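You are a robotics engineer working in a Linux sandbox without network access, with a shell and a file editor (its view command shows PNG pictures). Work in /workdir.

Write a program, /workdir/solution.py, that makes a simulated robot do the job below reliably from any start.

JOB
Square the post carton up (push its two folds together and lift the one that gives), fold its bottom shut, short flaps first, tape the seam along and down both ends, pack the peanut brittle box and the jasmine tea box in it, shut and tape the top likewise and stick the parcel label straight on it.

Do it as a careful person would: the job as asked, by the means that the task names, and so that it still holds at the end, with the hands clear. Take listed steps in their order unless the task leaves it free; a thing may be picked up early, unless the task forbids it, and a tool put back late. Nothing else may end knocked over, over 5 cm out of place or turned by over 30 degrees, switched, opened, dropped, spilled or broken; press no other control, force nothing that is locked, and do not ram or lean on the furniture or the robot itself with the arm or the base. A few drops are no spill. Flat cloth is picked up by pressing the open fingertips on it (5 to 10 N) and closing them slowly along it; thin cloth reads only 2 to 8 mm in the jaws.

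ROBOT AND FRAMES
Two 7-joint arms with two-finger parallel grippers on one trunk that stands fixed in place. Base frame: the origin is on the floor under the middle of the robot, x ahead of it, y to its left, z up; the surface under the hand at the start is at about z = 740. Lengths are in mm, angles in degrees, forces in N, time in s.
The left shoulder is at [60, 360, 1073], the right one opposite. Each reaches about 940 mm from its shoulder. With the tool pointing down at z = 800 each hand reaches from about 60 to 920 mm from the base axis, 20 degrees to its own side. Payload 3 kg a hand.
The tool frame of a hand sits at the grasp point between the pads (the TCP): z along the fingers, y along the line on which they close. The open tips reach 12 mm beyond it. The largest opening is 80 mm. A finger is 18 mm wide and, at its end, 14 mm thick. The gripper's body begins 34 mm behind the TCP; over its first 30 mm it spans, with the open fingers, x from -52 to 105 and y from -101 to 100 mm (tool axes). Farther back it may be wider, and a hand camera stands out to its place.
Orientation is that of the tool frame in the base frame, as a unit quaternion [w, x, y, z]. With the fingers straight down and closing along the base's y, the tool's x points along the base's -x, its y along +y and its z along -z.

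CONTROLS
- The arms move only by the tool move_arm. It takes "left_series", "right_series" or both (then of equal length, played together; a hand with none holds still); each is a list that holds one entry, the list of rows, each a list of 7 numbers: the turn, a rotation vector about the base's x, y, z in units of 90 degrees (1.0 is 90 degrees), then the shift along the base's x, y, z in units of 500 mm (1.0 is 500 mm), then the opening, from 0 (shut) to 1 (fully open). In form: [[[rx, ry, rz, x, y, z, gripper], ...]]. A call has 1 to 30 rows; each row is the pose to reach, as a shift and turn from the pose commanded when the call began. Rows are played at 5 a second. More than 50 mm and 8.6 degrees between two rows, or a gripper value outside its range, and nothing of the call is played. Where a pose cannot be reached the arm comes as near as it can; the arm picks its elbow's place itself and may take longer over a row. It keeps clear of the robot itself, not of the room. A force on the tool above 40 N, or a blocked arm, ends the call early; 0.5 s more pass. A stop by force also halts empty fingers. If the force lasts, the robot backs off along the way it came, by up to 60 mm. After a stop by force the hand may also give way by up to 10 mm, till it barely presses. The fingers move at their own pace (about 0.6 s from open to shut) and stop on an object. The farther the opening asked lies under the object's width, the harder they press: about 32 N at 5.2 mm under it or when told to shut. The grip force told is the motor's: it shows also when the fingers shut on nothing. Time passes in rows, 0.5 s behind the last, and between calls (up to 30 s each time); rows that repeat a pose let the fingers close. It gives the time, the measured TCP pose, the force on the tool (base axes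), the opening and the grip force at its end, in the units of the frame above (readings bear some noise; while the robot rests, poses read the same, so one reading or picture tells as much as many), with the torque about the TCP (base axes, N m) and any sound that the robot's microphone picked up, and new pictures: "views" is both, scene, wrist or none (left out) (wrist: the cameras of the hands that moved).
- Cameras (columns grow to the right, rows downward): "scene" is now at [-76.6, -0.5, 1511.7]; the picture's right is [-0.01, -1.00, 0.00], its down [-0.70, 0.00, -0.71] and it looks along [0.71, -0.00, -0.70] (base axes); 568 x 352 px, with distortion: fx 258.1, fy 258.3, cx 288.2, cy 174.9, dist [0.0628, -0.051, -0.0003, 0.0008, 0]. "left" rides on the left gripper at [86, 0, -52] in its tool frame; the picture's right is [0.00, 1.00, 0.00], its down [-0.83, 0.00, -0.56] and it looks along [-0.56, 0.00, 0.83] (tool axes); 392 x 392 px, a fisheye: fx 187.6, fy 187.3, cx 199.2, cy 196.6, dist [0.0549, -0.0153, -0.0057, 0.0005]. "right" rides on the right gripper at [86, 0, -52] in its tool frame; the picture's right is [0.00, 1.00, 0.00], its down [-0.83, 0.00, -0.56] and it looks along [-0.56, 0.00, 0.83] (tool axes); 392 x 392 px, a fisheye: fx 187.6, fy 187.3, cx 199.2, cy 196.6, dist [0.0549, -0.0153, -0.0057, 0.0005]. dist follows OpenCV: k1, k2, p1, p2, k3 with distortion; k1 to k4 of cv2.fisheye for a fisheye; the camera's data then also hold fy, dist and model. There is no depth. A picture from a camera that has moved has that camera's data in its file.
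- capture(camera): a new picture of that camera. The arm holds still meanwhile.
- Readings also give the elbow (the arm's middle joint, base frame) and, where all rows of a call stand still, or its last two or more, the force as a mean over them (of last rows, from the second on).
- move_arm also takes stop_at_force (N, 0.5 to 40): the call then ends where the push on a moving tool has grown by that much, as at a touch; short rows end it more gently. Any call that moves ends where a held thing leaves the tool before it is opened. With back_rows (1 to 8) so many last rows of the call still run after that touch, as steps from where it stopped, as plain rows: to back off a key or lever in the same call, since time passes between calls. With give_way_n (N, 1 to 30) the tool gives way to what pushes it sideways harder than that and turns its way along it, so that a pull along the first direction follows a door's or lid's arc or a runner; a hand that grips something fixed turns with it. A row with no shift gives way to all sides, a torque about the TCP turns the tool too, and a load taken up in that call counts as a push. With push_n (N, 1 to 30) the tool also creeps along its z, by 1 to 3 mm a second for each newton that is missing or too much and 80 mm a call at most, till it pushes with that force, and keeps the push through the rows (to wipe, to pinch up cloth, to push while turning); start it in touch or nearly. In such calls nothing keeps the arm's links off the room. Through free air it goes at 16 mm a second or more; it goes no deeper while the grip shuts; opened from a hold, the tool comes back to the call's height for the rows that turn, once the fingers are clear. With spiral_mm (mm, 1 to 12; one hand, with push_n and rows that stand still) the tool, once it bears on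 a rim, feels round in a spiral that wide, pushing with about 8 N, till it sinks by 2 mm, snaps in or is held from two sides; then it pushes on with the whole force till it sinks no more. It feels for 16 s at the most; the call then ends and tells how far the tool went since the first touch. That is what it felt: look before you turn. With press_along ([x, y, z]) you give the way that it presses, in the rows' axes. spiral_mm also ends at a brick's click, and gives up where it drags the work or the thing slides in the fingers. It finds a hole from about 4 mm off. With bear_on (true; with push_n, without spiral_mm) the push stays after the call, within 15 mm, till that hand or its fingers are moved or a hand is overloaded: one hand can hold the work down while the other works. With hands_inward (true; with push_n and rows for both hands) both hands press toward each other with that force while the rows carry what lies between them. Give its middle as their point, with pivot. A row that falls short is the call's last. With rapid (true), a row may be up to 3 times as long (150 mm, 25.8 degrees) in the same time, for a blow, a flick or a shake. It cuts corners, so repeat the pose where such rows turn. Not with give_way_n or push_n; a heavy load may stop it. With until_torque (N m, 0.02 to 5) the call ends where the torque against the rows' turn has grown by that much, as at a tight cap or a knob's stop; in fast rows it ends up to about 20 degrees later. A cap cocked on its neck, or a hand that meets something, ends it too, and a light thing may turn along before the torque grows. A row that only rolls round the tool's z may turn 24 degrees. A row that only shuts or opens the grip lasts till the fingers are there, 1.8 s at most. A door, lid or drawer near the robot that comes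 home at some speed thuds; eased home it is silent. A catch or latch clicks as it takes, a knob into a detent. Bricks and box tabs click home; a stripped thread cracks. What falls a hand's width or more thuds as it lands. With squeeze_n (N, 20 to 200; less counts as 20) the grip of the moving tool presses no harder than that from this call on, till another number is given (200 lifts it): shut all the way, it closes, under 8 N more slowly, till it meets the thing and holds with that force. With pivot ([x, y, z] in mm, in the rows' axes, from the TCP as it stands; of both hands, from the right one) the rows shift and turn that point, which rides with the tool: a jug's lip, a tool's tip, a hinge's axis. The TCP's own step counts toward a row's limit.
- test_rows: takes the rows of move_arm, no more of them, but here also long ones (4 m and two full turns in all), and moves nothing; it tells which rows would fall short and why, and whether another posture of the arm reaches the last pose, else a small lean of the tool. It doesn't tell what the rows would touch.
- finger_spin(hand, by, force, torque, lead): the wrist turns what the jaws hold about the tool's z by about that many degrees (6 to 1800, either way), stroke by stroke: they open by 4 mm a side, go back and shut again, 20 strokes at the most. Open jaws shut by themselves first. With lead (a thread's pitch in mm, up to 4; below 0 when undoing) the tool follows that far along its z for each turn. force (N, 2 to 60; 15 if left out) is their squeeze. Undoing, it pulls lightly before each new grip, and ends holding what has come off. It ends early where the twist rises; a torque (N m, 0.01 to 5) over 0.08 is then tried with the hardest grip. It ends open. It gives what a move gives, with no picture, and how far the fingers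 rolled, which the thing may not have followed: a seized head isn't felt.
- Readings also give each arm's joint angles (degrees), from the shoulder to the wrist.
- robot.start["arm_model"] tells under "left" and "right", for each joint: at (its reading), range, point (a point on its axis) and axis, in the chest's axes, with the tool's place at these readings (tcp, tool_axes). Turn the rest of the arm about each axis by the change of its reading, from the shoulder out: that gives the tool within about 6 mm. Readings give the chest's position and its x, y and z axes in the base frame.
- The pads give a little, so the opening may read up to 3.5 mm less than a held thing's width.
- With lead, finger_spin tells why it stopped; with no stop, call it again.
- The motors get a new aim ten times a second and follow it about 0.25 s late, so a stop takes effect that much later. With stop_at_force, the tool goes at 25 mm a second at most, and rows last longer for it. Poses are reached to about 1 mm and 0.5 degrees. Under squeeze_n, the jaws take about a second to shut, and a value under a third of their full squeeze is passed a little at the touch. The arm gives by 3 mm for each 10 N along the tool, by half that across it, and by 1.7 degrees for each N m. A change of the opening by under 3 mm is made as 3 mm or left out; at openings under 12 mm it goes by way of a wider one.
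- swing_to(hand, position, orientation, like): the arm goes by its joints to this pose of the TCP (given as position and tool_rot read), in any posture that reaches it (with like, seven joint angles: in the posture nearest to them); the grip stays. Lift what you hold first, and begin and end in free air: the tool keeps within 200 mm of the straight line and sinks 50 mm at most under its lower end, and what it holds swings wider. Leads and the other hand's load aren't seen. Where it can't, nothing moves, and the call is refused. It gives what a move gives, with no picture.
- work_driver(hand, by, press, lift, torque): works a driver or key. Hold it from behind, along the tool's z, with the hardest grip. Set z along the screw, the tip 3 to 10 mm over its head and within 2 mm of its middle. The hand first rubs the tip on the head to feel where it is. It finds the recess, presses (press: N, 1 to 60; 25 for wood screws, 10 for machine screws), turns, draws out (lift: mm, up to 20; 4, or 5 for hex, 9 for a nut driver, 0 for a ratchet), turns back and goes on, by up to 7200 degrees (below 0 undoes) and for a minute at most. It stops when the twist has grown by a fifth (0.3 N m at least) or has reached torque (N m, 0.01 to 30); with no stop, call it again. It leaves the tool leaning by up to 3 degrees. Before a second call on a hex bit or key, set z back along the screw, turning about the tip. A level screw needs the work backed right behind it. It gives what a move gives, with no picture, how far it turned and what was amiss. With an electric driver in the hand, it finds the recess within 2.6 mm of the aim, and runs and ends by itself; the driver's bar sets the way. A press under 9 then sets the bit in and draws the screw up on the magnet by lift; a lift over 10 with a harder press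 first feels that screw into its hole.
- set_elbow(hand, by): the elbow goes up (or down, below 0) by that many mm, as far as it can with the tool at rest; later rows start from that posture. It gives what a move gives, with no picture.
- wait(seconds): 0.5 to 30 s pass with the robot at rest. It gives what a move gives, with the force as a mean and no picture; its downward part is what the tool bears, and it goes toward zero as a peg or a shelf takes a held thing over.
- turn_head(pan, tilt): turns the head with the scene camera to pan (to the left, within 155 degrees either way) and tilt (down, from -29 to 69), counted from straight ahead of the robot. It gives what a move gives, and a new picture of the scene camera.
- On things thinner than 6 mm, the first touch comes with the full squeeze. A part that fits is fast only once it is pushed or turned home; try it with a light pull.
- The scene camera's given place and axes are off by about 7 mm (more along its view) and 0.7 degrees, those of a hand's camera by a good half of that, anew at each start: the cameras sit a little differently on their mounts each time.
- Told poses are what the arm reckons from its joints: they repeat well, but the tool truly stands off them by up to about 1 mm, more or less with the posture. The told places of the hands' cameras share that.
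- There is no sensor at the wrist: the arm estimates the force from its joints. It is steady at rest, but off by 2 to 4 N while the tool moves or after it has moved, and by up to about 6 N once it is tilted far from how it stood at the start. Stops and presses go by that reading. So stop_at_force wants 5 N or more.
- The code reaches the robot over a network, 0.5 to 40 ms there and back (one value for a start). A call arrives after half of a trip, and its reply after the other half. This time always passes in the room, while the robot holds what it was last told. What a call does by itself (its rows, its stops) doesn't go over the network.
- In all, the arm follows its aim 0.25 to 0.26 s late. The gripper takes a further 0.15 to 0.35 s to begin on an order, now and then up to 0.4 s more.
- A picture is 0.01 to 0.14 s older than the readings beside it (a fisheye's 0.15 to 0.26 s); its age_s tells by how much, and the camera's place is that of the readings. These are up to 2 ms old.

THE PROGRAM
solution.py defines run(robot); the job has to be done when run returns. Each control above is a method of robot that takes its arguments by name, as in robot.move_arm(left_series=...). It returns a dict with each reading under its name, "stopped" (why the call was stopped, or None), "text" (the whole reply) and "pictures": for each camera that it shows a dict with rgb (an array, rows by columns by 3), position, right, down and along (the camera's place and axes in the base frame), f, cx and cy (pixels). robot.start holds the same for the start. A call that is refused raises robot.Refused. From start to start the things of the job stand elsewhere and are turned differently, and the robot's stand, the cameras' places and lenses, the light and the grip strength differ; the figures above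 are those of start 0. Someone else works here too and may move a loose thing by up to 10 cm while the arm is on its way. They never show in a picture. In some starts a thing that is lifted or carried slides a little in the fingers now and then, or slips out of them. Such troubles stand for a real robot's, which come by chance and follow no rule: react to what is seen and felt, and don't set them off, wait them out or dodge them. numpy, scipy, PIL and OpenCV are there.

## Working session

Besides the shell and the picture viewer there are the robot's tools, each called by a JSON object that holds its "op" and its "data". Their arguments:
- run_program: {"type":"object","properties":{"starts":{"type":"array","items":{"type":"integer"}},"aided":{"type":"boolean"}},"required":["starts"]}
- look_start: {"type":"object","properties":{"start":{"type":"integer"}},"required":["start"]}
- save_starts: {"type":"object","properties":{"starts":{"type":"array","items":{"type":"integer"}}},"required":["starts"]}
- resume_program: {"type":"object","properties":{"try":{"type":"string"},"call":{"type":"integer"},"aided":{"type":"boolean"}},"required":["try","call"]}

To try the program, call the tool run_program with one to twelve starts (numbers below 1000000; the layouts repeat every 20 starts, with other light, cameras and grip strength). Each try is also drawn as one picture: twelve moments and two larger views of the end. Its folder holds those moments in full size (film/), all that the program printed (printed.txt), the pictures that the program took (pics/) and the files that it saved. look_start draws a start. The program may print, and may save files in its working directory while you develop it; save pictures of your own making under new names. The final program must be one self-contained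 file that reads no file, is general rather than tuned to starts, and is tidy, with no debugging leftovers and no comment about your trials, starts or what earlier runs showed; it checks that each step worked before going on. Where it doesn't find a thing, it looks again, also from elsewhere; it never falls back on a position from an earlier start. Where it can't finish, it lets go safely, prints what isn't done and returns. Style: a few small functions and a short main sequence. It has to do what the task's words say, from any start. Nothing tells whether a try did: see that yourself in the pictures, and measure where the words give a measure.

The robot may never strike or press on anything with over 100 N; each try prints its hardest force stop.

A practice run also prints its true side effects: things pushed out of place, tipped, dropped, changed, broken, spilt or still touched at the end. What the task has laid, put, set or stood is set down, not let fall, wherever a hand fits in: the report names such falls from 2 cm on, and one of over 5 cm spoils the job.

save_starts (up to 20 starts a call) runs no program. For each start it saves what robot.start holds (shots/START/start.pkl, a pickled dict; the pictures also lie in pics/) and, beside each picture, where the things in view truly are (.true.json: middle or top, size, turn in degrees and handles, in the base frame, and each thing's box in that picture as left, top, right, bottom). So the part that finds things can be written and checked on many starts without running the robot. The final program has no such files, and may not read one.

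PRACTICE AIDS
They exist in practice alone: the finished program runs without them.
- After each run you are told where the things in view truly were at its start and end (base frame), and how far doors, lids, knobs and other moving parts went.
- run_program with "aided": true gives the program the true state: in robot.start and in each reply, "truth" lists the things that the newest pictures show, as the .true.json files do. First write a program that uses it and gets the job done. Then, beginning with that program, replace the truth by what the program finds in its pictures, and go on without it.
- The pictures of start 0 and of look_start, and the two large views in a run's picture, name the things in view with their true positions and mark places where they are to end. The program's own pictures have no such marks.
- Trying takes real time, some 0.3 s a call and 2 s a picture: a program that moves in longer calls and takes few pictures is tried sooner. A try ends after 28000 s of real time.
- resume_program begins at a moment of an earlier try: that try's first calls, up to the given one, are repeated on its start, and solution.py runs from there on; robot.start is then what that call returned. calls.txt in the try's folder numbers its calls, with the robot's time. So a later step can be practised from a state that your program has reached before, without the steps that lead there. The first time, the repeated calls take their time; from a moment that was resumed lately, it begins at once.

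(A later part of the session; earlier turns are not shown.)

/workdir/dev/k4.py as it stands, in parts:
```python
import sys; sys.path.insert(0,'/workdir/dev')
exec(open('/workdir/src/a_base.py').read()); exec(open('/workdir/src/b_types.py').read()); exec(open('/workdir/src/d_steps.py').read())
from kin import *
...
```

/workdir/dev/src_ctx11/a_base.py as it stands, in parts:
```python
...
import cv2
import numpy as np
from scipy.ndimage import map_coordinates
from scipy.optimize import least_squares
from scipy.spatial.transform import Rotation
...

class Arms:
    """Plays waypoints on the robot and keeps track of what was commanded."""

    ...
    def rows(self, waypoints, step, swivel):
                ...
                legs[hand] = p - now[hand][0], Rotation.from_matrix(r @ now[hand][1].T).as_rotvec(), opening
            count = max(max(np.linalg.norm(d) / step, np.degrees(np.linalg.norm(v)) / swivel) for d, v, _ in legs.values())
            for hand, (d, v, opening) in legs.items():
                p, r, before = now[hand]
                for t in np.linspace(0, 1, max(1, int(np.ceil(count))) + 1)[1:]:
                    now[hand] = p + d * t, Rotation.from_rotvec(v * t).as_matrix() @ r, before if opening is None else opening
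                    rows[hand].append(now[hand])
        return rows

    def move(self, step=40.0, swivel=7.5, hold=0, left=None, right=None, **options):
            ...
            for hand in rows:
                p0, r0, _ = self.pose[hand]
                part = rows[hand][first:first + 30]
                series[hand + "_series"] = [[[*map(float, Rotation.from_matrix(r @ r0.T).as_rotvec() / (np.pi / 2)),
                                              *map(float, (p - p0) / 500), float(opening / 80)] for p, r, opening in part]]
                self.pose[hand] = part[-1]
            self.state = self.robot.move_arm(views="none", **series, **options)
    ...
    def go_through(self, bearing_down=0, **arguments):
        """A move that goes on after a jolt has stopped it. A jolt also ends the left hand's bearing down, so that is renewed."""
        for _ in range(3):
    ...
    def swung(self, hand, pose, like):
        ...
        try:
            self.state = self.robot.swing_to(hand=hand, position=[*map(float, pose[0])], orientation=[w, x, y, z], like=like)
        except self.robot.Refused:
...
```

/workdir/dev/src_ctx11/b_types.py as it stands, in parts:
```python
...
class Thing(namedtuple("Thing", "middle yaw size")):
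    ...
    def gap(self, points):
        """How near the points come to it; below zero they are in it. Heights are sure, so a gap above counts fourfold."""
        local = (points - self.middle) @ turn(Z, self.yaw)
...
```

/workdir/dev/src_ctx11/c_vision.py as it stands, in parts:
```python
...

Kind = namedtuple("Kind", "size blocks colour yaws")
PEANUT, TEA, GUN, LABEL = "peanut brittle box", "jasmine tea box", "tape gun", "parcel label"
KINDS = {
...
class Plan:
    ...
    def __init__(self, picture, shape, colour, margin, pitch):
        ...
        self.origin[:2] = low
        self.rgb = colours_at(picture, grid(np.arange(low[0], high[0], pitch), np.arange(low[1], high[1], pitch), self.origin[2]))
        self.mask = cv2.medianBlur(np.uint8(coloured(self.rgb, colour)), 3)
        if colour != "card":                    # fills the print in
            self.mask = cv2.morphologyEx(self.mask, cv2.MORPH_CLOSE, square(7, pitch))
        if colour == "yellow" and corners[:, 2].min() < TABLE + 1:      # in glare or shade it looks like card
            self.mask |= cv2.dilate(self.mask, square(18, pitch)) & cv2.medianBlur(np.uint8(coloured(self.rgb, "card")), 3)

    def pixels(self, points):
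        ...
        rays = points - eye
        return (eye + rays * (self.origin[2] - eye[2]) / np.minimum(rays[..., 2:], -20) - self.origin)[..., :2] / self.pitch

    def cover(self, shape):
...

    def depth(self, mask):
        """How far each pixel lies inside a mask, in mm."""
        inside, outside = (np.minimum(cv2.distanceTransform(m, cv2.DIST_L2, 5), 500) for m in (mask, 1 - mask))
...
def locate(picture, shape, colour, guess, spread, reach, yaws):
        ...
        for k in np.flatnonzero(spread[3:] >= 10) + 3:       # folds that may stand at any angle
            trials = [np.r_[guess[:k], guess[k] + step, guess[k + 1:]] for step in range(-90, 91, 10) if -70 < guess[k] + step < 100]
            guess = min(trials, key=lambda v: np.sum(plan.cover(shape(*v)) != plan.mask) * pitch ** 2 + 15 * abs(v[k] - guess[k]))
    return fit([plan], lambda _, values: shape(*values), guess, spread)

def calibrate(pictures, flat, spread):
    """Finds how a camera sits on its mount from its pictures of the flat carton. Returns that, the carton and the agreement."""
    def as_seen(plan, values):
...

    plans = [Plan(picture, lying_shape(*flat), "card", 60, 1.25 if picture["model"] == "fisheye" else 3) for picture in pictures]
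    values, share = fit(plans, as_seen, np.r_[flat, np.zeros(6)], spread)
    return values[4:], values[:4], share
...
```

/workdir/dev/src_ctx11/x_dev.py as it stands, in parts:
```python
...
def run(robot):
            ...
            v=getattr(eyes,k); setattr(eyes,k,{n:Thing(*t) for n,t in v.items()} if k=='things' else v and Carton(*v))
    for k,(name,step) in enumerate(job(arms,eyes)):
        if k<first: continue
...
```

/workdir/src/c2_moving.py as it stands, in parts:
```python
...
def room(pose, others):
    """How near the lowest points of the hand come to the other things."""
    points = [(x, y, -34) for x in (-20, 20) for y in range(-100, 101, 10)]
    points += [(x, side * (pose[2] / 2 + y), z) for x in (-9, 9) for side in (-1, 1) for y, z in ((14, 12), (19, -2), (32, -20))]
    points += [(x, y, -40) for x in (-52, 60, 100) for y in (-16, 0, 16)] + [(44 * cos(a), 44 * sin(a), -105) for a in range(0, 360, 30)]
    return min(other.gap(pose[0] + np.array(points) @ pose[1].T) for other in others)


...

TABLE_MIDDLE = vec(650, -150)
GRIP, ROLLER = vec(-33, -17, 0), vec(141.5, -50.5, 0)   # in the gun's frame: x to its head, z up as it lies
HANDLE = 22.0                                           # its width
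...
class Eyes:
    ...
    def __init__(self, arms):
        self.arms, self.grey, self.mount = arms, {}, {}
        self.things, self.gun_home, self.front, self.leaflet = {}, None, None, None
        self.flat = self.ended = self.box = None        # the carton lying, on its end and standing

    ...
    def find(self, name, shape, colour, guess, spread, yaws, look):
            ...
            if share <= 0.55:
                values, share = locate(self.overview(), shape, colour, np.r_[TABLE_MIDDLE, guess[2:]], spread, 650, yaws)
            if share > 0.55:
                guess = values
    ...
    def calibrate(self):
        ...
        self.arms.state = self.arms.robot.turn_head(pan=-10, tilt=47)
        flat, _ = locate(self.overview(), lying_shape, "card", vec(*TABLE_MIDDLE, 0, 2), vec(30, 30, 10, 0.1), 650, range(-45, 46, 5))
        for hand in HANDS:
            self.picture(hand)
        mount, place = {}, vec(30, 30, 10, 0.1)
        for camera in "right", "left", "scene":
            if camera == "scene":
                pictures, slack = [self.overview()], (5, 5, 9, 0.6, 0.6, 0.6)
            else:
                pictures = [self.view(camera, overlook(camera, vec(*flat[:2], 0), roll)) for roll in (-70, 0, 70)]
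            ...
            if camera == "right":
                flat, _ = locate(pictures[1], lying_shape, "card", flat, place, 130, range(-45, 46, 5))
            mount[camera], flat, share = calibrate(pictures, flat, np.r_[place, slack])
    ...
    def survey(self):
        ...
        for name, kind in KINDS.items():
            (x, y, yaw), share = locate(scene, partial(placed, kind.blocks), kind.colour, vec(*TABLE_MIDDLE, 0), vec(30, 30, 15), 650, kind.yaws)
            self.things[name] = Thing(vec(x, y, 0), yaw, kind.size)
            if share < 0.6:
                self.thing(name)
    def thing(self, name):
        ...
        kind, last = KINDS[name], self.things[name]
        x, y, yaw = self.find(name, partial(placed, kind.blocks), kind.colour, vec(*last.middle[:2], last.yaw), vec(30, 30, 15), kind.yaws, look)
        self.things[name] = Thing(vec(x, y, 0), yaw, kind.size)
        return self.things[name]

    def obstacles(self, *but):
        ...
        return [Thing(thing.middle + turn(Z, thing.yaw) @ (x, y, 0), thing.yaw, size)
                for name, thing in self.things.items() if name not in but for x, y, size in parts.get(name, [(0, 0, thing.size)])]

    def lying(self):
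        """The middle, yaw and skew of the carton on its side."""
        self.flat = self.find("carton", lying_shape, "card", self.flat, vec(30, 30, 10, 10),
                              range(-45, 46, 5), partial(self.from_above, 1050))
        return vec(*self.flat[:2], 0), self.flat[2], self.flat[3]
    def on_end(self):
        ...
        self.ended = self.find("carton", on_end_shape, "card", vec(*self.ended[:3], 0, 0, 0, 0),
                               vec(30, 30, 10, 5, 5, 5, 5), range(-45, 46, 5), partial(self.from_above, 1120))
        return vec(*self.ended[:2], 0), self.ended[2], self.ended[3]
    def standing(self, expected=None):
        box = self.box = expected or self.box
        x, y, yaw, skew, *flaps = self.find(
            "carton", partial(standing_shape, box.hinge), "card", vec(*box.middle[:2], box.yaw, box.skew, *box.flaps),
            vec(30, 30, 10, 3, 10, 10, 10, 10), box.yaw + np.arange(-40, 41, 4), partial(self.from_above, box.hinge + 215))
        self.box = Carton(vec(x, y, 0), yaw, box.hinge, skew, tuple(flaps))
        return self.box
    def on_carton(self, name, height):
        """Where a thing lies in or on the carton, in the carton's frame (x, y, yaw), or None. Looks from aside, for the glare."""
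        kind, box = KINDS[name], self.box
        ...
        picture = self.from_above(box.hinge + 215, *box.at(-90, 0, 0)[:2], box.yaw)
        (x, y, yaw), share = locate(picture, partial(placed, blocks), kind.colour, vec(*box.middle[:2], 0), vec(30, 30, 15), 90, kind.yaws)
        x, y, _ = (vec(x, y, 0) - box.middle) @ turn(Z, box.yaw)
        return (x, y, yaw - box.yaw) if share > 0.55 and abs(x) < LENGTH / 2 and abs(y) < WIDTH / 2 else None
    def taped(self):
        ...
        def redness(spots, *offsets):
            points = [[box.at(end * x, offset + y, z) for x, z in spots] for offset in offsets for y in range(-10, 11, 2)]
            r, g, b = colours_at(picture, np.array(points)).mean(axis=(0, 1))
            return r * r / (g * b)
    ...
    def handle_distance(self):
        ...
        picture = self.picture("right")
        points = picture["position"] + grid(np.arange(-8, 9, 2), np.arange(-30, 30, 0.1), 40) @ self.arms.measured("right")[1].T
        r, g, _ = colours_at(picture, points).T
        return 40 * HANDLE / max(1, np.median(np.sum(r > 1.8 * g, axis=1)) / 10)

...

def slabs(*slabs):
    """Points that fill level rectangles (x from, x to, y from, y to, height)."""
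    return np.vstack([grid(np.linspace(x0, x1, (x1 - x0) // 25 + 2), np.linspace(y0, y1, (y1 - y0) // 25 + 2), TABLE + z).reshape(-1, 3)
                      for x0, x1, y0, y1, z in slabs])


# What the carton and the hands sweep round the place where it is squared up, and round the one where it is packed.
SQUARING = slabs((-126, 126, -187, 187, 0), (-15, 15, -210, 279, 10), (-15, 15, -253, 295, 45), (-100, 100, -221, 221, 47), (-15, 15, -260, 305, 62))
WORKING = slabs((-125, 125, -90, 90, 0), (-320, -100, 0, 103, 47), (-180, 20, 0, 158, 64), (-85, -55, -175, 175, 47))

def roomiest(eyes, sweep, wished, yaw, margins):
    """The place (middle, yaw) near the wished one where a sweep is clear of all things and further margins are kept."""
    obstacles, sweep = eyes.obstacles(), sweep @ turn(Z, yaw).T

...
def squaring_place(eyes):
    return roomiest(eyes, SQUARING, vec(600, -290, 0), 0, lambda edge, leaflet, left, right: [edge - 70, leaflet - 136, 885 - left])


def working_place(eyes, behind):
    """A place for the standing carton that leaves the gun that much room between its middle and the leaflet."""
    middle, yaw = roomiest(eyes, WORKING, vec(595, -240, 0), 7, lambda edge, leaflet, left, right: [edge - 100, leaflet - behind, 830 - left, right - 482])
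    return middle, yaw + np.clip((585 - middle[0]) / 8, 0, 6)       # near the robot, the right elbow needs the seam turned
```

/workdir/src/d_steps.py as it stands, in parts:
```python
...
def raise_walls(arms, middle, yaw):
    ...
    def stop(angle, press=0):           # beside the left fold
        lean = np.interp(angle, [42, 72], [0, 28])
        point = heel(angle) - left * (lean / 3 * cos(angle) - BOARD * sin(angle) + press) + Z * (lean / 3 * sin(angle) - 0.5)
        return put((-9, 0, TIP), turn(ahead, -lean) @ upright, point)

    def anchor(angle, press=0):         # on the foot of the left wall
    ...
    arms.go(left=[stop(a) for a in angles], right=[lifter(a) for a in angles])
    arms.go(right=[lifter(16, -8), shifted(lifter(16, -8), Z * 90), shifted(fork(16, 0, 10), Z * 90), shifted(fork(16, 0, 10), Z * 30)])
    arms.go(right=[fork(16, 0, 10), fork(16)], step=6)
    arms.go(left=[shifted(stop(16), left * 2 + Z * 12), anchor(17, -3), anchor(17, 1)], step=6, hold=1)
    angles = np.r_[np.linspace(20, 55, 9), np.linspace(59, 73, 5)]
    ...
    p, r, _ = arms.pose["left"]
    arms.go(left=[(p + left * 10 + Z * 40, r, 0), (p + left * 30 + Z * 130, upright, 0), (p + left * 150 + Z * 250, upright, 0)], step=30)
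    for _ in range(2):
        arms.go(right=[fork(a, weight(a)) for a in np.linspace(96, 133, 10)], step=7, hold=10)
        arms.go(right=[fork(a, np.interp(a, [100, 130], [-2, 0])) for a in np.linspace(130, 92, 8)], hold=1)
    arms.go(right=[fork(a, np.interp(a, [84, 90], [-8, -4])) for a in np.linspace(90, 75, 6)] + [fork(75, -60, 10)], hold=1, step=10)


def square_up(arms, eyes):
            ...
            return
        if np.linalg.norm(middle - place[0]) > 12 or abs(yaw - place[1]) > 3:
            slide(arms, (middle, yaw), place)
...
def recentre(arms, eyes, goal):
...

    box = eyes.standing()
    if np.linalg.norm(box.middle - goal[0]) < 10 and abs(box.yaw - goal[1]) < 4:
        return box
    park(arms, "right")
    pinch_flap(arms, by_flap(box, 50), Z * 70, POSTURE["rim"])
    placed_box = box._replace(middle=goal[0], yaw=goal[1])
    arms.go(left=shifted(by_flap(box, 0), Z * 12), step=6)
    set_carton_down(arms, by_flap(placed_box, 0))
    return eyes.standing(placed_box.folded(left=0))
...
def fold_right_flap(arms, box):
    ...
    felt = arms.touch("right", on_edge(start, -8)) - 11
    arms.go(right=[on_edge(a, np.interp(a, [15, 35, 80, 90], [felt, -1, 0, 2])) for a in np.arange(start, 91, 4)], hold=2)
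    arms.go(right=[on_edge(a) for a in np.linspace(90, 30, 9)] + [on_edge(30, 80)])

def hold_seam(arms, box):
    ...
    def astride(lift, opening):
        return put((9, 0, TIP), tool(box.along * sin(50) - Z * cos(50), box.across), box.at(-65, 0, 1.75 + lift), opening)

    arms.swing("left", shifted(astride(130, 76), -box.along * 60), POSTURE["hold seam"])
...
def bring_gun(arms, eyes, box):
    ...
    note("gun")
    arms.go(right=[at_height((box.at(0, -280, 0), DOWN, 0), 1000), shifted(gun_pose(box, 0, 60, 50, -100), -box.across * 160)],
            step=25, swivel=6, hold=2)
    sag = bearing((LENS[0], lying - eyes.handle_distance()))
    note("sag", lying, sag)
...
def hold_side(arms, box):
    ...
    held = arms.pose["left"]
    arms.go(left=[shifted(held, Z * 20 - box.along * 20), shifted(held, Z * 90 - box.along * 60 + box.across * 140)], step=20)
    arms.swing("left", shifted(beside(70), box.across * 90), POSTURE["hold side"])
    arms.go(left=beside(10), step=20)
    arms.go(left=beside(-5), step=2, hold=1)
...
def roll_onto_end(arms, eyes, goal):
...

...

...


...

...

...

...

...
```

```bash
cd /workdir/dev; python3 - <<'E'
from sub import sub
sub('a_base.py',
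'''            count = max(max(np.linalg.norm(d) / step, np.degrees(np.linalg.norm(v)) / swivel) for d, v, _ in legs.values())
''','''            count = max(max(norm(d) / step, np.degrees(norm(v)) / swivel) for d, v, _ in legs.values())
''',
'''                p, r, before = now[hand]
                for t in np.linspace(0, 1, max(1, int(np.ceil(count))) + 1)[1:]:
                    now[hand] = p + d * t, Rotation.from_rotvec(v * t).as_matrix() @ r, before if opening is None else opening
''','''                p, r, before = now[hand]
                opening = before if opening is None else opening
                for t in np.linspace(0, 1, max(1, int(np.ceil(count))) + 1)[1:]:
                    now[hand] = p + d * t, Rotation.from_rotvec(v * t).as_matrix() @ r, opening
''',
'''                p0, r0, _ = self.pose[hand]
                part = rows[hand][first:first + 30]
                series[hand + "_series"] = [[[*map(float, Rotation.from_matrix(r @ r0.T).as_rotvec() / (np.pi / 2)),
                                              *map(float, (p - p0) / 500), float(opening / 80)] for p, r, opening in part]]
''','''                part = rows[hand][first:first + 30]
                series[hand + "_series"] = [[as_row(pose, self.pose[hand]) for pose in part]]
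''',
'''class Arms:
''','''def as_row(pose, origin):
    """A pose in the units of move_arm."""
    turned = Rotation.from_matrix(pose[1] @ origin[1].T).as_rotvec()
    return np.r_[turned / (np.pi / 2), (pose[0] - origin[0]) / 500, pose[2] / 80].tolist()


class Arms:
''',
'''        """A move that goes on after a jolt has stopped it. A jolt also ends the left hand's bearing down, so that is renewed."""''',
'''        """A move that goes on after a jolt. A jolt also ends the left hand's bearing down, so that is renewed."""''',
'''            self.state = self.robot.swing_to(hand=hand, position=[*map(float, pose[0])], orientation=[w, x, y, z], like=like)''',
'''            self.state = self.robot.swing_to(hand=hand, position=pose[0].tolist(), orientation=[w, x, y, z], like=like)''',
'''import numpy as np
''','''import numpy as np
from numpy.linalg import norm
''')
sub('b_types.py','''"""How near the points come to it; below zero they are in it. Heights are sure, so a gap above counts fourfold."""''',
'''"""How near the points come to it; below zero they are in it. Heights are sure, so they count fourfold."""''')
sub('c_vision.py',
'''        self.rgb = colours_at(picture, grid(np.arange(low[0], high[0], pitch), np.arange(low[1], high[1], pitch), self.origin[2]))
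        self.mask = cv2.medianBlur(np.uint8(coloured(self.rgb, colour)), 3)
''','''        xs, ys = (np.arange(start, stop, pitch) for start, stop in zip(low, high))
        self.rgb = colours_at(picture, grid(xs, ys, self.origin[2]))
        self.mask = self.marked(colour)
''',
'''            self.mask |= cv2.dilate(self.mask, square(18, pitch)) & cv2.medianBlur(np.uint8(coloured(self.rgb, "card")), 3)
''','''            self.mask |= cv2.dilate(self.mask, square(18, pitch)) & self.marked("card")

    def marked(self, colour):
        return cv2.medianBlur(np.uint8(coloured(self.rgb, colour)), 3)
''',
'''        return (eye + rays * (self.origin[2] - eye[2]) / np.minimum(rays[..., 2:], -20) - self.origin)[..., :2] / self.pitch
''','''        on_plane = eye + rays * (self.origin[2] - eye[2]) / np.minimum(rays[..., 2:], -20)
        return (on_plane - self.origin)[..., :2] / self.pitch
''',
'''            trials = [np.r_[guess[:k], guess[k] + step, guess[k + 1:]] for step in range(-90, 91, 10) if -70 < guess[k] + step < 100]
            guess = min(trials, key=lambda v: np.sum(plan.cover(shape(*v)) != plan.mask) * pitch ** 2 + 15 * abs(v[k] - guess[k]))
''','''            angles = guess[k] + np.arange(-90, 91, 10)
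            guess = min((np.r_[guess[:k], angle, guess[k + 1:]] for angle in angles if -70 < angle < 100),
                        key=lambda values: plan.mismatch(shape(*values)) + 15 * abs(values[k] - guess[k]))
''',
'''    def depth(self, mask):
''','''    def mismatch(self, shape):
        """The area in which a shape and the marked pixels differ."""
        return np.sum(self.cover(shape) != self.mask) * self.pitch ** 2

    def depth(self, mask):
''',
'''    """Finds how a camera sits on its mount from its pictures of the flat carton. Returns that, the carton and the agreement."""''',
'''    """Fits a camera's mount to its pictures of the flat carton. Returns the mount, the carton and the agreement."""''',
'''    plans = [Plan(picture, lying_shape(*flat), "card", 60, 1.25 if picture["model"] == "fisheye" else 3) for picture in pictures]
''','''    pitch = 1.25 if pictures[0]["model"] == "fisheye" else 3
    plans = [Plan(picture, lying_shape(*flat), "card", 60, pitch) for picture in pictures]
''',
'''Kind = namedtuple("Kind", "size blocks colour yaws")
''','''Kind = namedtuple("Kind", "size blocks colour yaws")
''')
sub('c2_moving.py',
'''    points = [(x, y, -34) for x in (-20, 20) for y in range(-100, 101, 10)]
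    points += [(x, side * (pose[2] / 2 + y), z) for x in (-9, 9) for side in (-1, 1) for y, z in ((14, 12), (19, -2), (32, -20))]
    points += [(x, y, -40) for x in (-52, 60, 100) for y in (-16, 0, 16)] + [(44 * cos(a), 44 * sin(a), -105) for a in range(0, 360, 30)]
    return min(other.gap(pose[0] + np.array(points) @ pose[1].T) for other in others)
''','''    rail = [(x, y, -34) for x in (-20, 20) for y in range(-100, 101, 10)]
    fingers = [(x, side * (pose[2] / 2 + y), z) for x in (-9, 9) for side in (-1, 1)
               for y, z in ((14, 12), (19, -2), (32, -20))]
    bracket = [(x, y, -40) for x in (-52, 60, 100) for y in (-16, 0, 16)]
    wrist = [(44 * cos(a), 44 * sin(a), -105) for a in range(0, 360, 30)]
    points = pose[0] + np.array(rail + fingers + bracket + wrist) @ pose[1].T
    return min(other.gap(points) for other in others)
''',
'''                values, share = locate(self.overview(), shape, colour, np.r_[TABLE_MIDDLE, guess[2:]], spread, 650, yaws)
''','''                anywhere = np.r_[TABLE_MIDDLE, guess[2:]]
                values, share = locate(self.overview(), shape, colour, anywhere, spread, TABLE_REACH, yaws)
''',
'''TABLE_MIDDLE = vec(650, -150)
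''','''TABLE_MIDDLE, TABLE_REACH = vec(650, -150), 650
CARTON_YAWS = range(-45, 46, 5)
LOOSE = vec(30, 30, 15)                                 # how far a fit may stray from its guess in x, y and yaw
''',
'''        flat, _ = locate(self.overview(), lying_shape, "card", vec(*TABLE_MIDDLE, 0, 2), vec(30, 30, 10, 0.1), 650, range(-45, 46, 5))
        for hand in HANDS:
            self.picture(hand)
        mount, place = {}, vec(30, 30, 10, 0.1)
''','''        mount, place = {}, vec(30, 30, 10, 0.1)
        flat, _ = locate(self.overview(), lying_shape, "card", vec(*TABLE_MIDDLE, 0, 2), place, TABLE_REACH, CARTON_YAWS)
        for hand in HANDS:              # a camera's first picture gives its grey
            self.picture(hand)
''','flat, place, 130, range(-45, 46, 5))','flat, place, 130, CARTON_YAWS)',
'''            (x, y, yaw), share = locate(scene, partial(placed, kind.blocks), kind.colour, vec(*TABLE_MIDDLE, 0), vec(30, 30, 15), 650, kind.yaws)
''','''            (x, y, yaw), share = locate(scene, partial(placed, kind.blocks), kind.colour, vec(*TABLE_MIDDLE, 0),
                                        LOOSE, TABLE_REACH, kind.yaws)
''',
'''        x, y, yaw = self.find(name, partial(placed, kind.blocks), kind.colour, vec(*last.middle[:2], last.yaw), vec(30, 30, 15), kind.yaws, look)
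''','''        x, y, yaw = self.find(name, partial(placed, kind.blocks), kind.colour, vec(*last.middle[:2], last.yaw),
                              LOOSE, kind.yaws, look)
''',
'''                for name, thing in self.things.items() if name not in but for x, y, size in parts.get(name, [(0, 0, thing.size)])]
''','''                for name, thing in self.things.items() if name not in but
                for x, y, size in parts.get(name, [(0, 0, thing.size)])]
''',
'''                              range(-45, 46, 5), partial(self.from_above, 1050))''','''                              CARTON_YAWS, partial(self.from_above, 1050))''',
'''vec(30, 30, 10, 5, 5, 5, 5), range(-45, 46, 5), partial''','''vec(30, 30, 10, 5, 5, 5, 5), CARTON_YAWS, partial''',
'''        x, y, yaw, skew, *flaps = self.find(
            "carton", partial(standing_shape, box.hinge), "card", vec(*box.middle[:2], box.yaw, box.skew, *box.flaps),
            vec(30, 30, 10, 3, 10, 10, 10, 10), box.yaw + np.arange(-40, 41, 4), partial(self.from_above, box.hinge + 215))
''','''        guess, spread = vec(*box.middle[:2], box.yaw, box.skew, *box.flaps), vec(30, 30, 10, 3, 10, 10, 10, 10)
        x, y, yaw, skew, *flaps = self.find("carton", partial(standing_shape, box.hinge), "card", guess, spread,
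                                            box.yaw + np.arange(-40, 41, 4), partial(self.from_above, box.hinge + 215))
''',
'''        """Where a thing lies in or on the carton, in the carton's frame (x, y, yaw), or None. Looks from aside, for the glare."""''',
'''        """Where a thing lies in or on the carton (x, y, yaw in its frame), or None. Looks from aside, for the glare."""''',
'''        (x, y, yaw), share = locate(picture, partial(placed, blocks), kind.colour, vec(*box.middle[:2], 0), vec(30, 30, 15), 90, kind.yaws)
''','''        (x, y, yaw), share = locate(picture, partial(placed, blocks), kind.colour, box.middle, LOOSE, 90, kind.yaws)
''',
'''            points = [[box.at(end * x, offset + y, z) for x, z in spots] for offset in offsets for y in range(-10, 11, 2)]
''','''            ys = [offset + y for offset in offsets for y in range(-10, 11, 2)]
            points = [[box.at(end * x, y, z) for x, z in spots] for y in ys]
''',
'''        points = picture["position"] + grid(np.arange(-8, 9, 2), np.arange(-30, 30, 0.1), 40) @ self.arms.measured("right")[1].T
        r, g, _ = colours_at(picture, points).T
''','''        window = grid(np.arange(-8, 9, 2), np.arange(-30, 30, 0.1), 40) @ self.arms.measured("right")[1].T
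        r, g, _ = colours_at(picture, picture["position"] + window).T
''',
'''def slabs(*slabs):
    """Points that fill level rectangles (x from, x to, y from, y to, height)."""
    return np.vstack([grid(np.linspace(x0, x1, (x1 - x0) // 25 + 2), np.linspace(y0, y1, (y1 - y0) // 25 + 2), TABLE + z).reshape(-1, 3)
                      for x0, x1, y0, y1, z in slabs])
''','''def slabs(*rectangles):
    """Points that fill level rectangles (x from, x to, y from, y to, height)."""
    def span(low, high):
        return np.linspace(low, high, (high - low) // 25 + 2)

    return np.vstack([grid(span(x0, x1), span(y0, y1), TABLE + z).reshape(-1, 3) for x0, x1, y0, y1, z in rectangles])
''',
'''(-15, 15, -253, 295, 45), (-100''','''(-15, 15, -253, 295, 45),
                 (-100''',
'''    return roomiest(eyes, SQUARING, vec(600, -290, 0), 0, lambda edge, leaflet, left, right: [edge - 70, leaflet - 136, 885 - left])
''','''    return roomiest(eyes, SQUARING, vec(600, -290, 0), 0,
                    lambda edge, leaflet, left, right: [edge - 70, leaflet - 136, 885 - left])
''',
'''    middle, yaw = roomiest(eyes, WORKING, vec(595, -240, 0), 7, lambda edge, leaflet, left, right: [edge - 100, leaflet - behind, 830 - left, right - 482])
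    return middle, yaw + np.clip((585 - middle[0]) / 8, 0, 6)       # near the robot, the right elbow needs the seam turned
''','''    middle, yaw = roomiest(eyes, WORKING, vec(595, -240, 0), 7,
                           lambda edge, leaflet, left, right: [edge - 100, leaflet - behind, 830 - left, right - 482])
    return middle, yaw + np.clip((585 - middle[0]) / 8, 0, 6)   # near the robot, the right elbow needs the seam turned
''',
'''    """The place (middle, yaw) near the wished one where a sweep is clear of all things and further margins are kept."""
''','''    """The place (middle, yaw) near the wished one where a sweep is clear of all things. The margins to be kept besides
    follow from its distances to the table's edge, to the leaflet that stands at the back and to the two shoulders."""
''')
sub('d_steps.py',
'''        point = heel(angle) - left * (lean / 3 * cos(angle) - BOARD * sin(angle) + press) + Z * (lean / 3 * sin(angle) - 0.5)
        return put((-9, 0, TIP), turn(ahead, -lean) @ upright, point)
''','''        inward, up = lean / 3 * cos(angle) - BOARD * sin(angle) + press, lean / 3 * sin(angle) - 0.5
        return put((-9, 0, TIP), turn(ahead, -lean) @ upright, heel(angle) - left * inward + Z * up)
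''',
'''    arms.go(right=[lifter(16, -8), shifted(lifter(16, -8), Z * 90), shifted(fork(16, 0, 10), Z * 90), shifted(fork(16, 0, 10), Z * 30)])
    arms.go(right=[fork(16, 0, 10), fork(16)], step=6)
''','''    off, on = lifter(16, -8), fork(16, 0, 10)
    arms.go(right=[off, shifted(off, Z * 90), shifted(on, Z * 90), shifted(on, Z * 30)])
    arms.go(right=[on, fork(16)], step=6)
''',
'''    arms.go(left=[(p + left * 10 + Z * 40, r, 0), (p + left * 30 + Z * 130, upright, 0), (p + left * 150 + Z * 250, upright, 0)], step=30)
''','''    arms.go(left=[(p + left * 10 + Z * 40, r, 0), (p + left * 30 + Z * 130, upright, 0),
                  (p + left * 150 + Z * 250, upright, 0)], step=30)
''',
'''    arms.go(right=[fork(a, np.interp(a, [84, 90], [-8, -4])) for a in np.linspace(90, 75, 6)] + [fork(75, -60, 10)], hold=1, step=10)
''','''    easing = [fork(a, np.interp(a, [84, 90], [-8, -4])) for a in np.linspace(90, 75, 6)]
    arms.go(right=easing + [fork(75, -60, 10)], hold=1, step=10)
''',
'''    arms.go(right=[on_edge(a, np.interp(a, [15, 35, 80, 90], [felt, -1, 0, 2])) for a in np.arange(start, 91, 4)], hold=2)
''','''    angles = np.arange(start, 91, 4)
    arms.go(right=[on_edge(a, np.interp(a, [15, 35, 80, 90], [felt, -1, 0, 2])) for a in angles], hold=2)
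''',
'''        return put((9, 0, TIP), tool(box.along * sin(50) - Z * cos(50), box.across), box.at(-65, 0, 1.75 + lift), opening)
''','''        rotation = tool(box.along * sin(50) - Z * cos(50), box.across)
        return put((9, 0, TIP), rotation, box.at(-65, 0, 1.75 + lift), opening)
''',
'''    arms.go(right=[at_height((box.at(0, -280, 0), DOWN, 0), 1000), shifted(gun_pose(box, 0, 60, 50, -100), -box.across * 160)],
            step=25, swivel=6, hold=2)
''','''    beside = shifted(gun_pose(box, 0, 60, 50, -100), -box.across * 160)
    arms.go(right=[at_height((box.at(0, -280, 0), DOWN, 0), 1000), beside], step=25, swivel=6, hold=2)
''',
'''    arms.go(left=[shifted(held, Z * 20 - box.along * 20), shifted(held, Z * 90 - box.along * 60 + box.across * 140)], step=20)
''','''    arms.go(left=[shifted(held, Z * 20 - box.along * 20), shifted(held, Z * 90 - box.along * 60 + box.across * 140)],
            step=20)
''',
'''        point = (start + (end - start) * roll / 90) * vec(1, 1, 0) + Z * (TABLE + 183.5 * sin(roll) + 152 * cos(roll) + 18)
        return hands(point, box.yaw + (goal[1] - box.yaw) * roll / 90, roll)
''','''        level = (start + (end - start) * roll / 90) * vec(1, 1, 0)
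        point = level + Z * (TABLE + 183.5 * sin(roll) + 152 * cos(roll) + 18)
        return hands(point, box.yaw + (goal[1] - box.yaw) * roll / 90, roll)
''',
'''        room = 17 * np.tan(np.radians(max(0, 90 - pitch + angle))) if face > 0 else 0
        gap = face * (BOARD / 2 + room + away)
        point = box.at(0, side * (SIDE - radius * sin(angle) - gap * cos(angle)), radius * cos(angle) - gap * sin(angle) + lift)
        poses[hand] = put((9 * face, 0, TIP), from_side(box.along, side, pitch), point, 80)
''','''        overhang = 17 * np.tan(np.radians(max(0, 90 - pitch + angle))) if face > 0 else 0
        gap = face * (BOARD / 2 + overhang + away)
        y, z = SIDE - radius * sin(angle) - gap * cos(angle), radius * cos(angle) - gap * sin(angle)
        poses[hand] = put((9 * face, 0, TIP), from_side(box.along, side, pitch), box.at(0, side * y, z + lift), 80)
''',
'''[on_long_flaps(box, start + (-64 - start) * t, 58, 1, 62) for t in np.linspace(0, 1, 12)]''','''[on_long_flaps(box, angles, 58, 1, 62) for angles in np.linspace(start, -64, 12)]''',
'''[on_long_flaps(box, start + (3.5 - start) * t, 62, -1, 35) for t in np.linspace(0, 1, 8)]''','''[on_long_flaps(box, angles, 62, -1, 35) for angles in np.linspace(start, 3.5, 8)]''',
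'''    """Grasps across a box."""
    for depth, tilt, aside, lean in product(depths, tilts, asides, leans):
        yield from sorted(((goods.middle + lengthwise * aside + Z * (TABLE + goods.size[2] - depth),
                            turn(lengthwise, tilt) @ leaning(closing, lean), goods.size[1] + 20)
                           for lengthwise, closing in (heading(goods.yaw), heading(goods.yaw + 180))), key=partial(stretch, "left"))
''','''    """Grasps across a box, each from both sides; the one that is easier to reach comes first."""
    for depth, tilt, aside, lean in product(depths, tilts, asides, leans):
        pair = [(goods.middle + lengthwise * aside + Z * (TABLE + goods.size[2] - depth),
                 turn(lengthwise, tilt) @ leaning(closing, lean), goods.size[1] + 20)
                for lengthwise, closing in (heading(goods.yaw), heading(goods.yaw + 180))]
        yield from sorted(pair, key=partial(stretch, "left"))
''',
'''def carton_block(middle, yaw):
''','''def handiest(goods, others):
    return max(grasps(goods), key=partial(ease, others))


def carton_block(middle, yaw):
''',
'''        if (middle[0] > np.polyval(eyes.front, middle[1]) + 65 and min(other.gap(moved.outline()) for other in others) > 40
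                and ease(others, release) > 10 and max(ease(others, grasp) for grasp in grasps(moved)) >= 20):
''','''        if (middle[0] > np.polyval(eyes.front, middle[1]) + 65
                and min(other.gap(moved.outline()) for other in others) > 40
                and ease(others, release) > 10 and ease(others, handiest(moved, others)) >= 20):
''',
'''    """Moves a box to where the hand fits round it. A grasp by its top edges alone keeps the hand above its neighbours."""
    others = eyes.obstacles(name) + [carton]
    for _ in range(3):
        goods = eyes.thing(name)
        if max(ease([*others, *coming], grasp) for grasp in grasps(goods)) > 10:
            return goods
        grasp = max(grasps(goods, (3, -5), (0, -6, 6), vec(0, -0.15, 0.15, -0.3, 0.3, -0.42, 0.42) * goods.size[0], (0, 15, 30)),
                    key=lambda grasp: min(12, ease(others, grasp)))
        moved, release = free_place(eyes, goods, grasp, [*others, *coming])
''','''    """Moves a box to where the hand fits round it, now and when the coming blocks stand too. Returns the grasp there.
    A grasp by its top edges alone keeps the hand above its neighbours."""
    others = eyes.obstacles(name) + [carton]
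    later = [*others, *coming]
    for _ in range(3):
        goods = eyes.thing(name)
        if ease(later, handiest(goods, later)) > 10:
            return handiest(goods, later)
        asides = vec(0, -0.15, 0.15, -0.3, 0.3, -0.42, 0.42) * goods.size[0]
        grasp = max(grasps(goods, (3, -5), (0, -6, 6), asides, (0, 15, 30)), key=lambda g: min(12, ease(others, g)))
        moved, release = free_place(eyes, goods, grasp, later)
''',
'''    box = eyes.standing()
    if eyes.on_carton(name, floor) is None:
        park(arms, "right")
        goods = make_room(arms, eyes, name, carton_block(box.middle, box.yaw))
        take_goods(arms, name, max(grasps(goods), key=partial(ease, eyes.obstacles(name) + [carton_block(box.middle, box.yaw)])))
        arms.rise("left", 1010, step=25)
        place = box.middle + box.across * ASIDE + Z * (TABLE + floor + goods.size[2] - INSET), leaning(-box.along, LEAN), None
''','''    box, (_, width, height) = eyes.standing(), KINDS[name].size
    if eyes.on_carton(name, floor) is None:
        park(arms, "right")
        take_goods(arms, name, make_room(arms, eyes, name, carton_block(box.middle, box.yaw)))
        arms.rise("left", 1010, step=25)
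        place = box.middle + box.across * ASIDE + Z * (TABLE + floor + height - INSET), leaning(-box.along, LEAN), None
''','arms.grip("left", goods.size[1] + 14)','arms.grip("left", width + 14)')
E
cd ../src; sed -i 's/np\.linalg\.norm/norm/g' a_base.py b_types.py c_vision.py c2_moving.py d_steps.py
cat > e_main.py <<'E'
# ---------------------------------------------------------------- the job

def persist(arms, step, tries=4):
    """Whether a step worked. Each step begins with a look at how things stand, so it can be tried again."""
    for attempt in range(tries + 1):
        try:
            if attempt:
                back_off(arms)
            if attempt < tries:
                step()
                return True
        except (Failed, arms.robot.Refused, cv2.error) as trouble:
            print("Backing off:", trouble)
    return False


def job(arms, eyes):
    """The steps, in their order."""
    places = eyes.places
    return [
        ("look round", lambda: (eyes.calibrate(), eyes.survey())),
        ("move the gun out of the way", lambda: move_gun(arms, eyes, at_work=True)),
        ("make room for the work", lambda: clear_space(arms, eyes)),
        ("square the carton up", lambda: square_up(arms, eyes)),
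        ("stand it bottom up", lambda: stand_up(arms, eyes, places["bottom"])),
        ("shut and tape the bottom", lambda: seal(arms, eyes, places["bottom"])),
        ("roll the carton onto its end", lambda: roll_onto_end(arms, eyes, places["top"])),
        ("stand it upright", lambda: tip_upright(arms, eyes, (places["top"][0], PACKING_YAW))),
        ("spread its flaps", lambda: spread_flaps(arms, eyes)),
        ("pack the " + PEANUT, lambda: pack(arms, eyes, PEANUT, BOARD)),
        ("pack the " + TEA, lambda: pack(arms, eyes, TEA, BOARD + KINDS[PEANUT].size[2])),
        ("raise the flaps", lambda: raise_flaps(arms, eyes)),
        ("turn the carton for taping", lambda: recentre(arms, eyes, places["top"])),
        ("shut and tape the top", lambda: seal(arms, eyes, places["top"])),
        ("put the gun back", lambda: move_gun(arms, eyes, at_work=False)),
        ("take the label", lambda: take_label(arms, eyes)),
        ("stick it on", lambda: stick_label(arms, eyes)),
        ("press it down", lambda: press_label(arms, eyes)),
        ("clear the hands", lambda: park(arms, *HANDS)),
    ]


def run(robot):
    arms = Arms(robot)
    steps = job(arms, Eyes(arms))
    while steps and persist(arms, steps[0][1]):
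        del steps[0]
    if steps:
        print("Not done:", "; ".join(name for name, _ in steps))
E
cd ../dev; python3 - <<'E'
from sub import sub
sub('d_steps.py','''def clear_space(arms, eyes, goal):
    """Frees the boxes while the carton is still flat."""
    for name in PEANUT, TEA:
        make_room(arms, eyes, name, Thing(vec(*eyes.flat[:2], 0), eyes.flat[2], (252, 374, 10)), [carton_block(*goal)])
''','''def clear_space(arms, eyes):
    """Chooses where the bottom and the top will be shut, and frees the boxes while the carton is still flat."""
    if not eyes.places:
        eyes.places.update(bottom=working_place(eyes, 150), top=working_place(eyes, 178))
    note("work", eyes.places)
    flat = Thing(vec(*eyes.flat[:2], 0), eyes.flat[2], (252, 374, 10))
    for name in PEANUT, TEA:
        make_room(arms, eyes, name, flat, [carton_block(*eyes.places["top"])])
''')
sub('c2_moving.py','''        self.things, self.gun_home, self.front, self.leaflet = {}, None, None, None
''','''        self.things, self.places, self.gun_home = {}, {}, None
        self.front = self.leaflet = None                # the lines that bound the free part of the table
''')
sub('x_dev.py',"""    for k,(name,step) in enumerate(job(arms,eyes)):""","""    for k,(name,step) in enumerate(job(arms,eyes)):""")
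E
cd ../src; cat > mk.sh <<'E'
# usage: mk.sh [run_dir step [last [tries]]]   dev build;  mk.sh final
cd /workdir/src
body() { cat a_base.py; for f in b_types.py c_vision.py c2_moving.py d_steps.py e_main.py; do echo; echo; cat $f; done; }
squeeze() { python3 -c "import sys,re; sys.stdout.write(re.sub(r'\n{4,}', '\n\n\n', sys.stdin.read()))"; }
if [ "$1" = final ]; then body | grep -v '^ *note(' | squeeze > ../solution.py
else
body > ../solution.py; cat x_dev.py >> ../solution.py
if [ -n "$1" ] && [ "$1" != - ]; then echo "RESUME='$(cat ../runs/$1/state$2.txt)'" >> ../solution.py; grep "STEP $2 " ../runs/$1/log.txt; else echo "RESUME=None" >> ../solution.py; fi
echo "LAST=${3:-99}; TRIES=${4:-4}" >> ../solution.py
[ -f extra.py ] && cat extra.py >> ../solution.py
fi
python3 -m py_compile ../solution.py
E
sh mk.sh final; awk 'length>120 {print NR": "$0}' ../solution.py; wc ../solution.py
```

```text
679:         flat, _ = locate(self.overview(), lying_shape, "card", vec(*TABLE_MIDDLE, 0, 2), place, TABLE_REACH, CARTON_YAWS)
 1496  9090 70858 ../solution.py
```

```bash
cd /workdir/dev; python3 - <<'E'
from sub import sub
sub('c2_moving.py','''        flat, _ = locate(self.overview(), lying_shape, "card", vec(*TABLE_MIDDLE, 0, 2), place, TABLE_REACH, CARTON_YAWS)
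''','''        anywhere = vec(*TABLE_MIDDLE, 0, 2)
        flat, _ = locate(self.overview(), lying_shape, "card", anywhere, place, TABLE_REACH, CARTON_YAWS)
''','''        (x, y, yaw), share = locate(picture, partial(placed, blocks), kind.colour, box.middle, LOOSE, 90, kind.yaws)
''','''        guess = vec(*box.middle[:2], 0)
        (x, y, yaw), share = locate(picture, partial(placed, blocks), kind.colour, guess, LOOSE, 90, kind.yaws)
''')
E
cd ../src; sh mk.sh final; cat > /tmp/unused.py <<'E'
import ast,collections,builtins
t=ast.parse(open('/workdir/solution.py').read())
loads=collections.Counter(); defs=set()
for n in ast.walk(t):
    if isinstance(n,ast.Name):
        if isinstance(n.ctx,ast.Load): loads[n.id]+=1
        else: defs.add(n.id)
    elif isinstance(n,ast.Attribute): loads[n.attr]+=isinstance(n.ctx,ast.Load)
    elif isinstance(n,(ast.FunctionDef,ast.ClassDef)): defs.add(n.name)
    elif isinstance(n,ast.arg): defs.add(n.arg)
    elif isinstance(n,ast.alias): defs.add(n.asname or n.name)
    elif isinstance(n,ast.ExceptHandler) and n.name: defs.add(n.name)
print('unused',[d for d in defs if not loads[d]])
print('undefined',{n.id for n in ast.walk(t) if isinstance(n,ast.Name) and n.id not in defs and not hasattr(builtins,n.id)})
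for f in ast.walk(t):
    if isinstance(f,ast.FunctionDef):
        st={n.id for n in ast.walk(f) if isinstance(n,ast.Name) and isinstance(n.ctx,ast.Store)}|{a.arg for a in f.args.args}
        ld={n.id for n in ast.walk(f) if isinstance(n,ast.Name) and isinstance(n.ctx,ast.Load)}
        if st-ld-{'_'}: print(f.name,st-ld-{'_'})
E
python3 /tmp/unused.py
```

```text
unused ['run', '_', '__init__']
undefined set()
```

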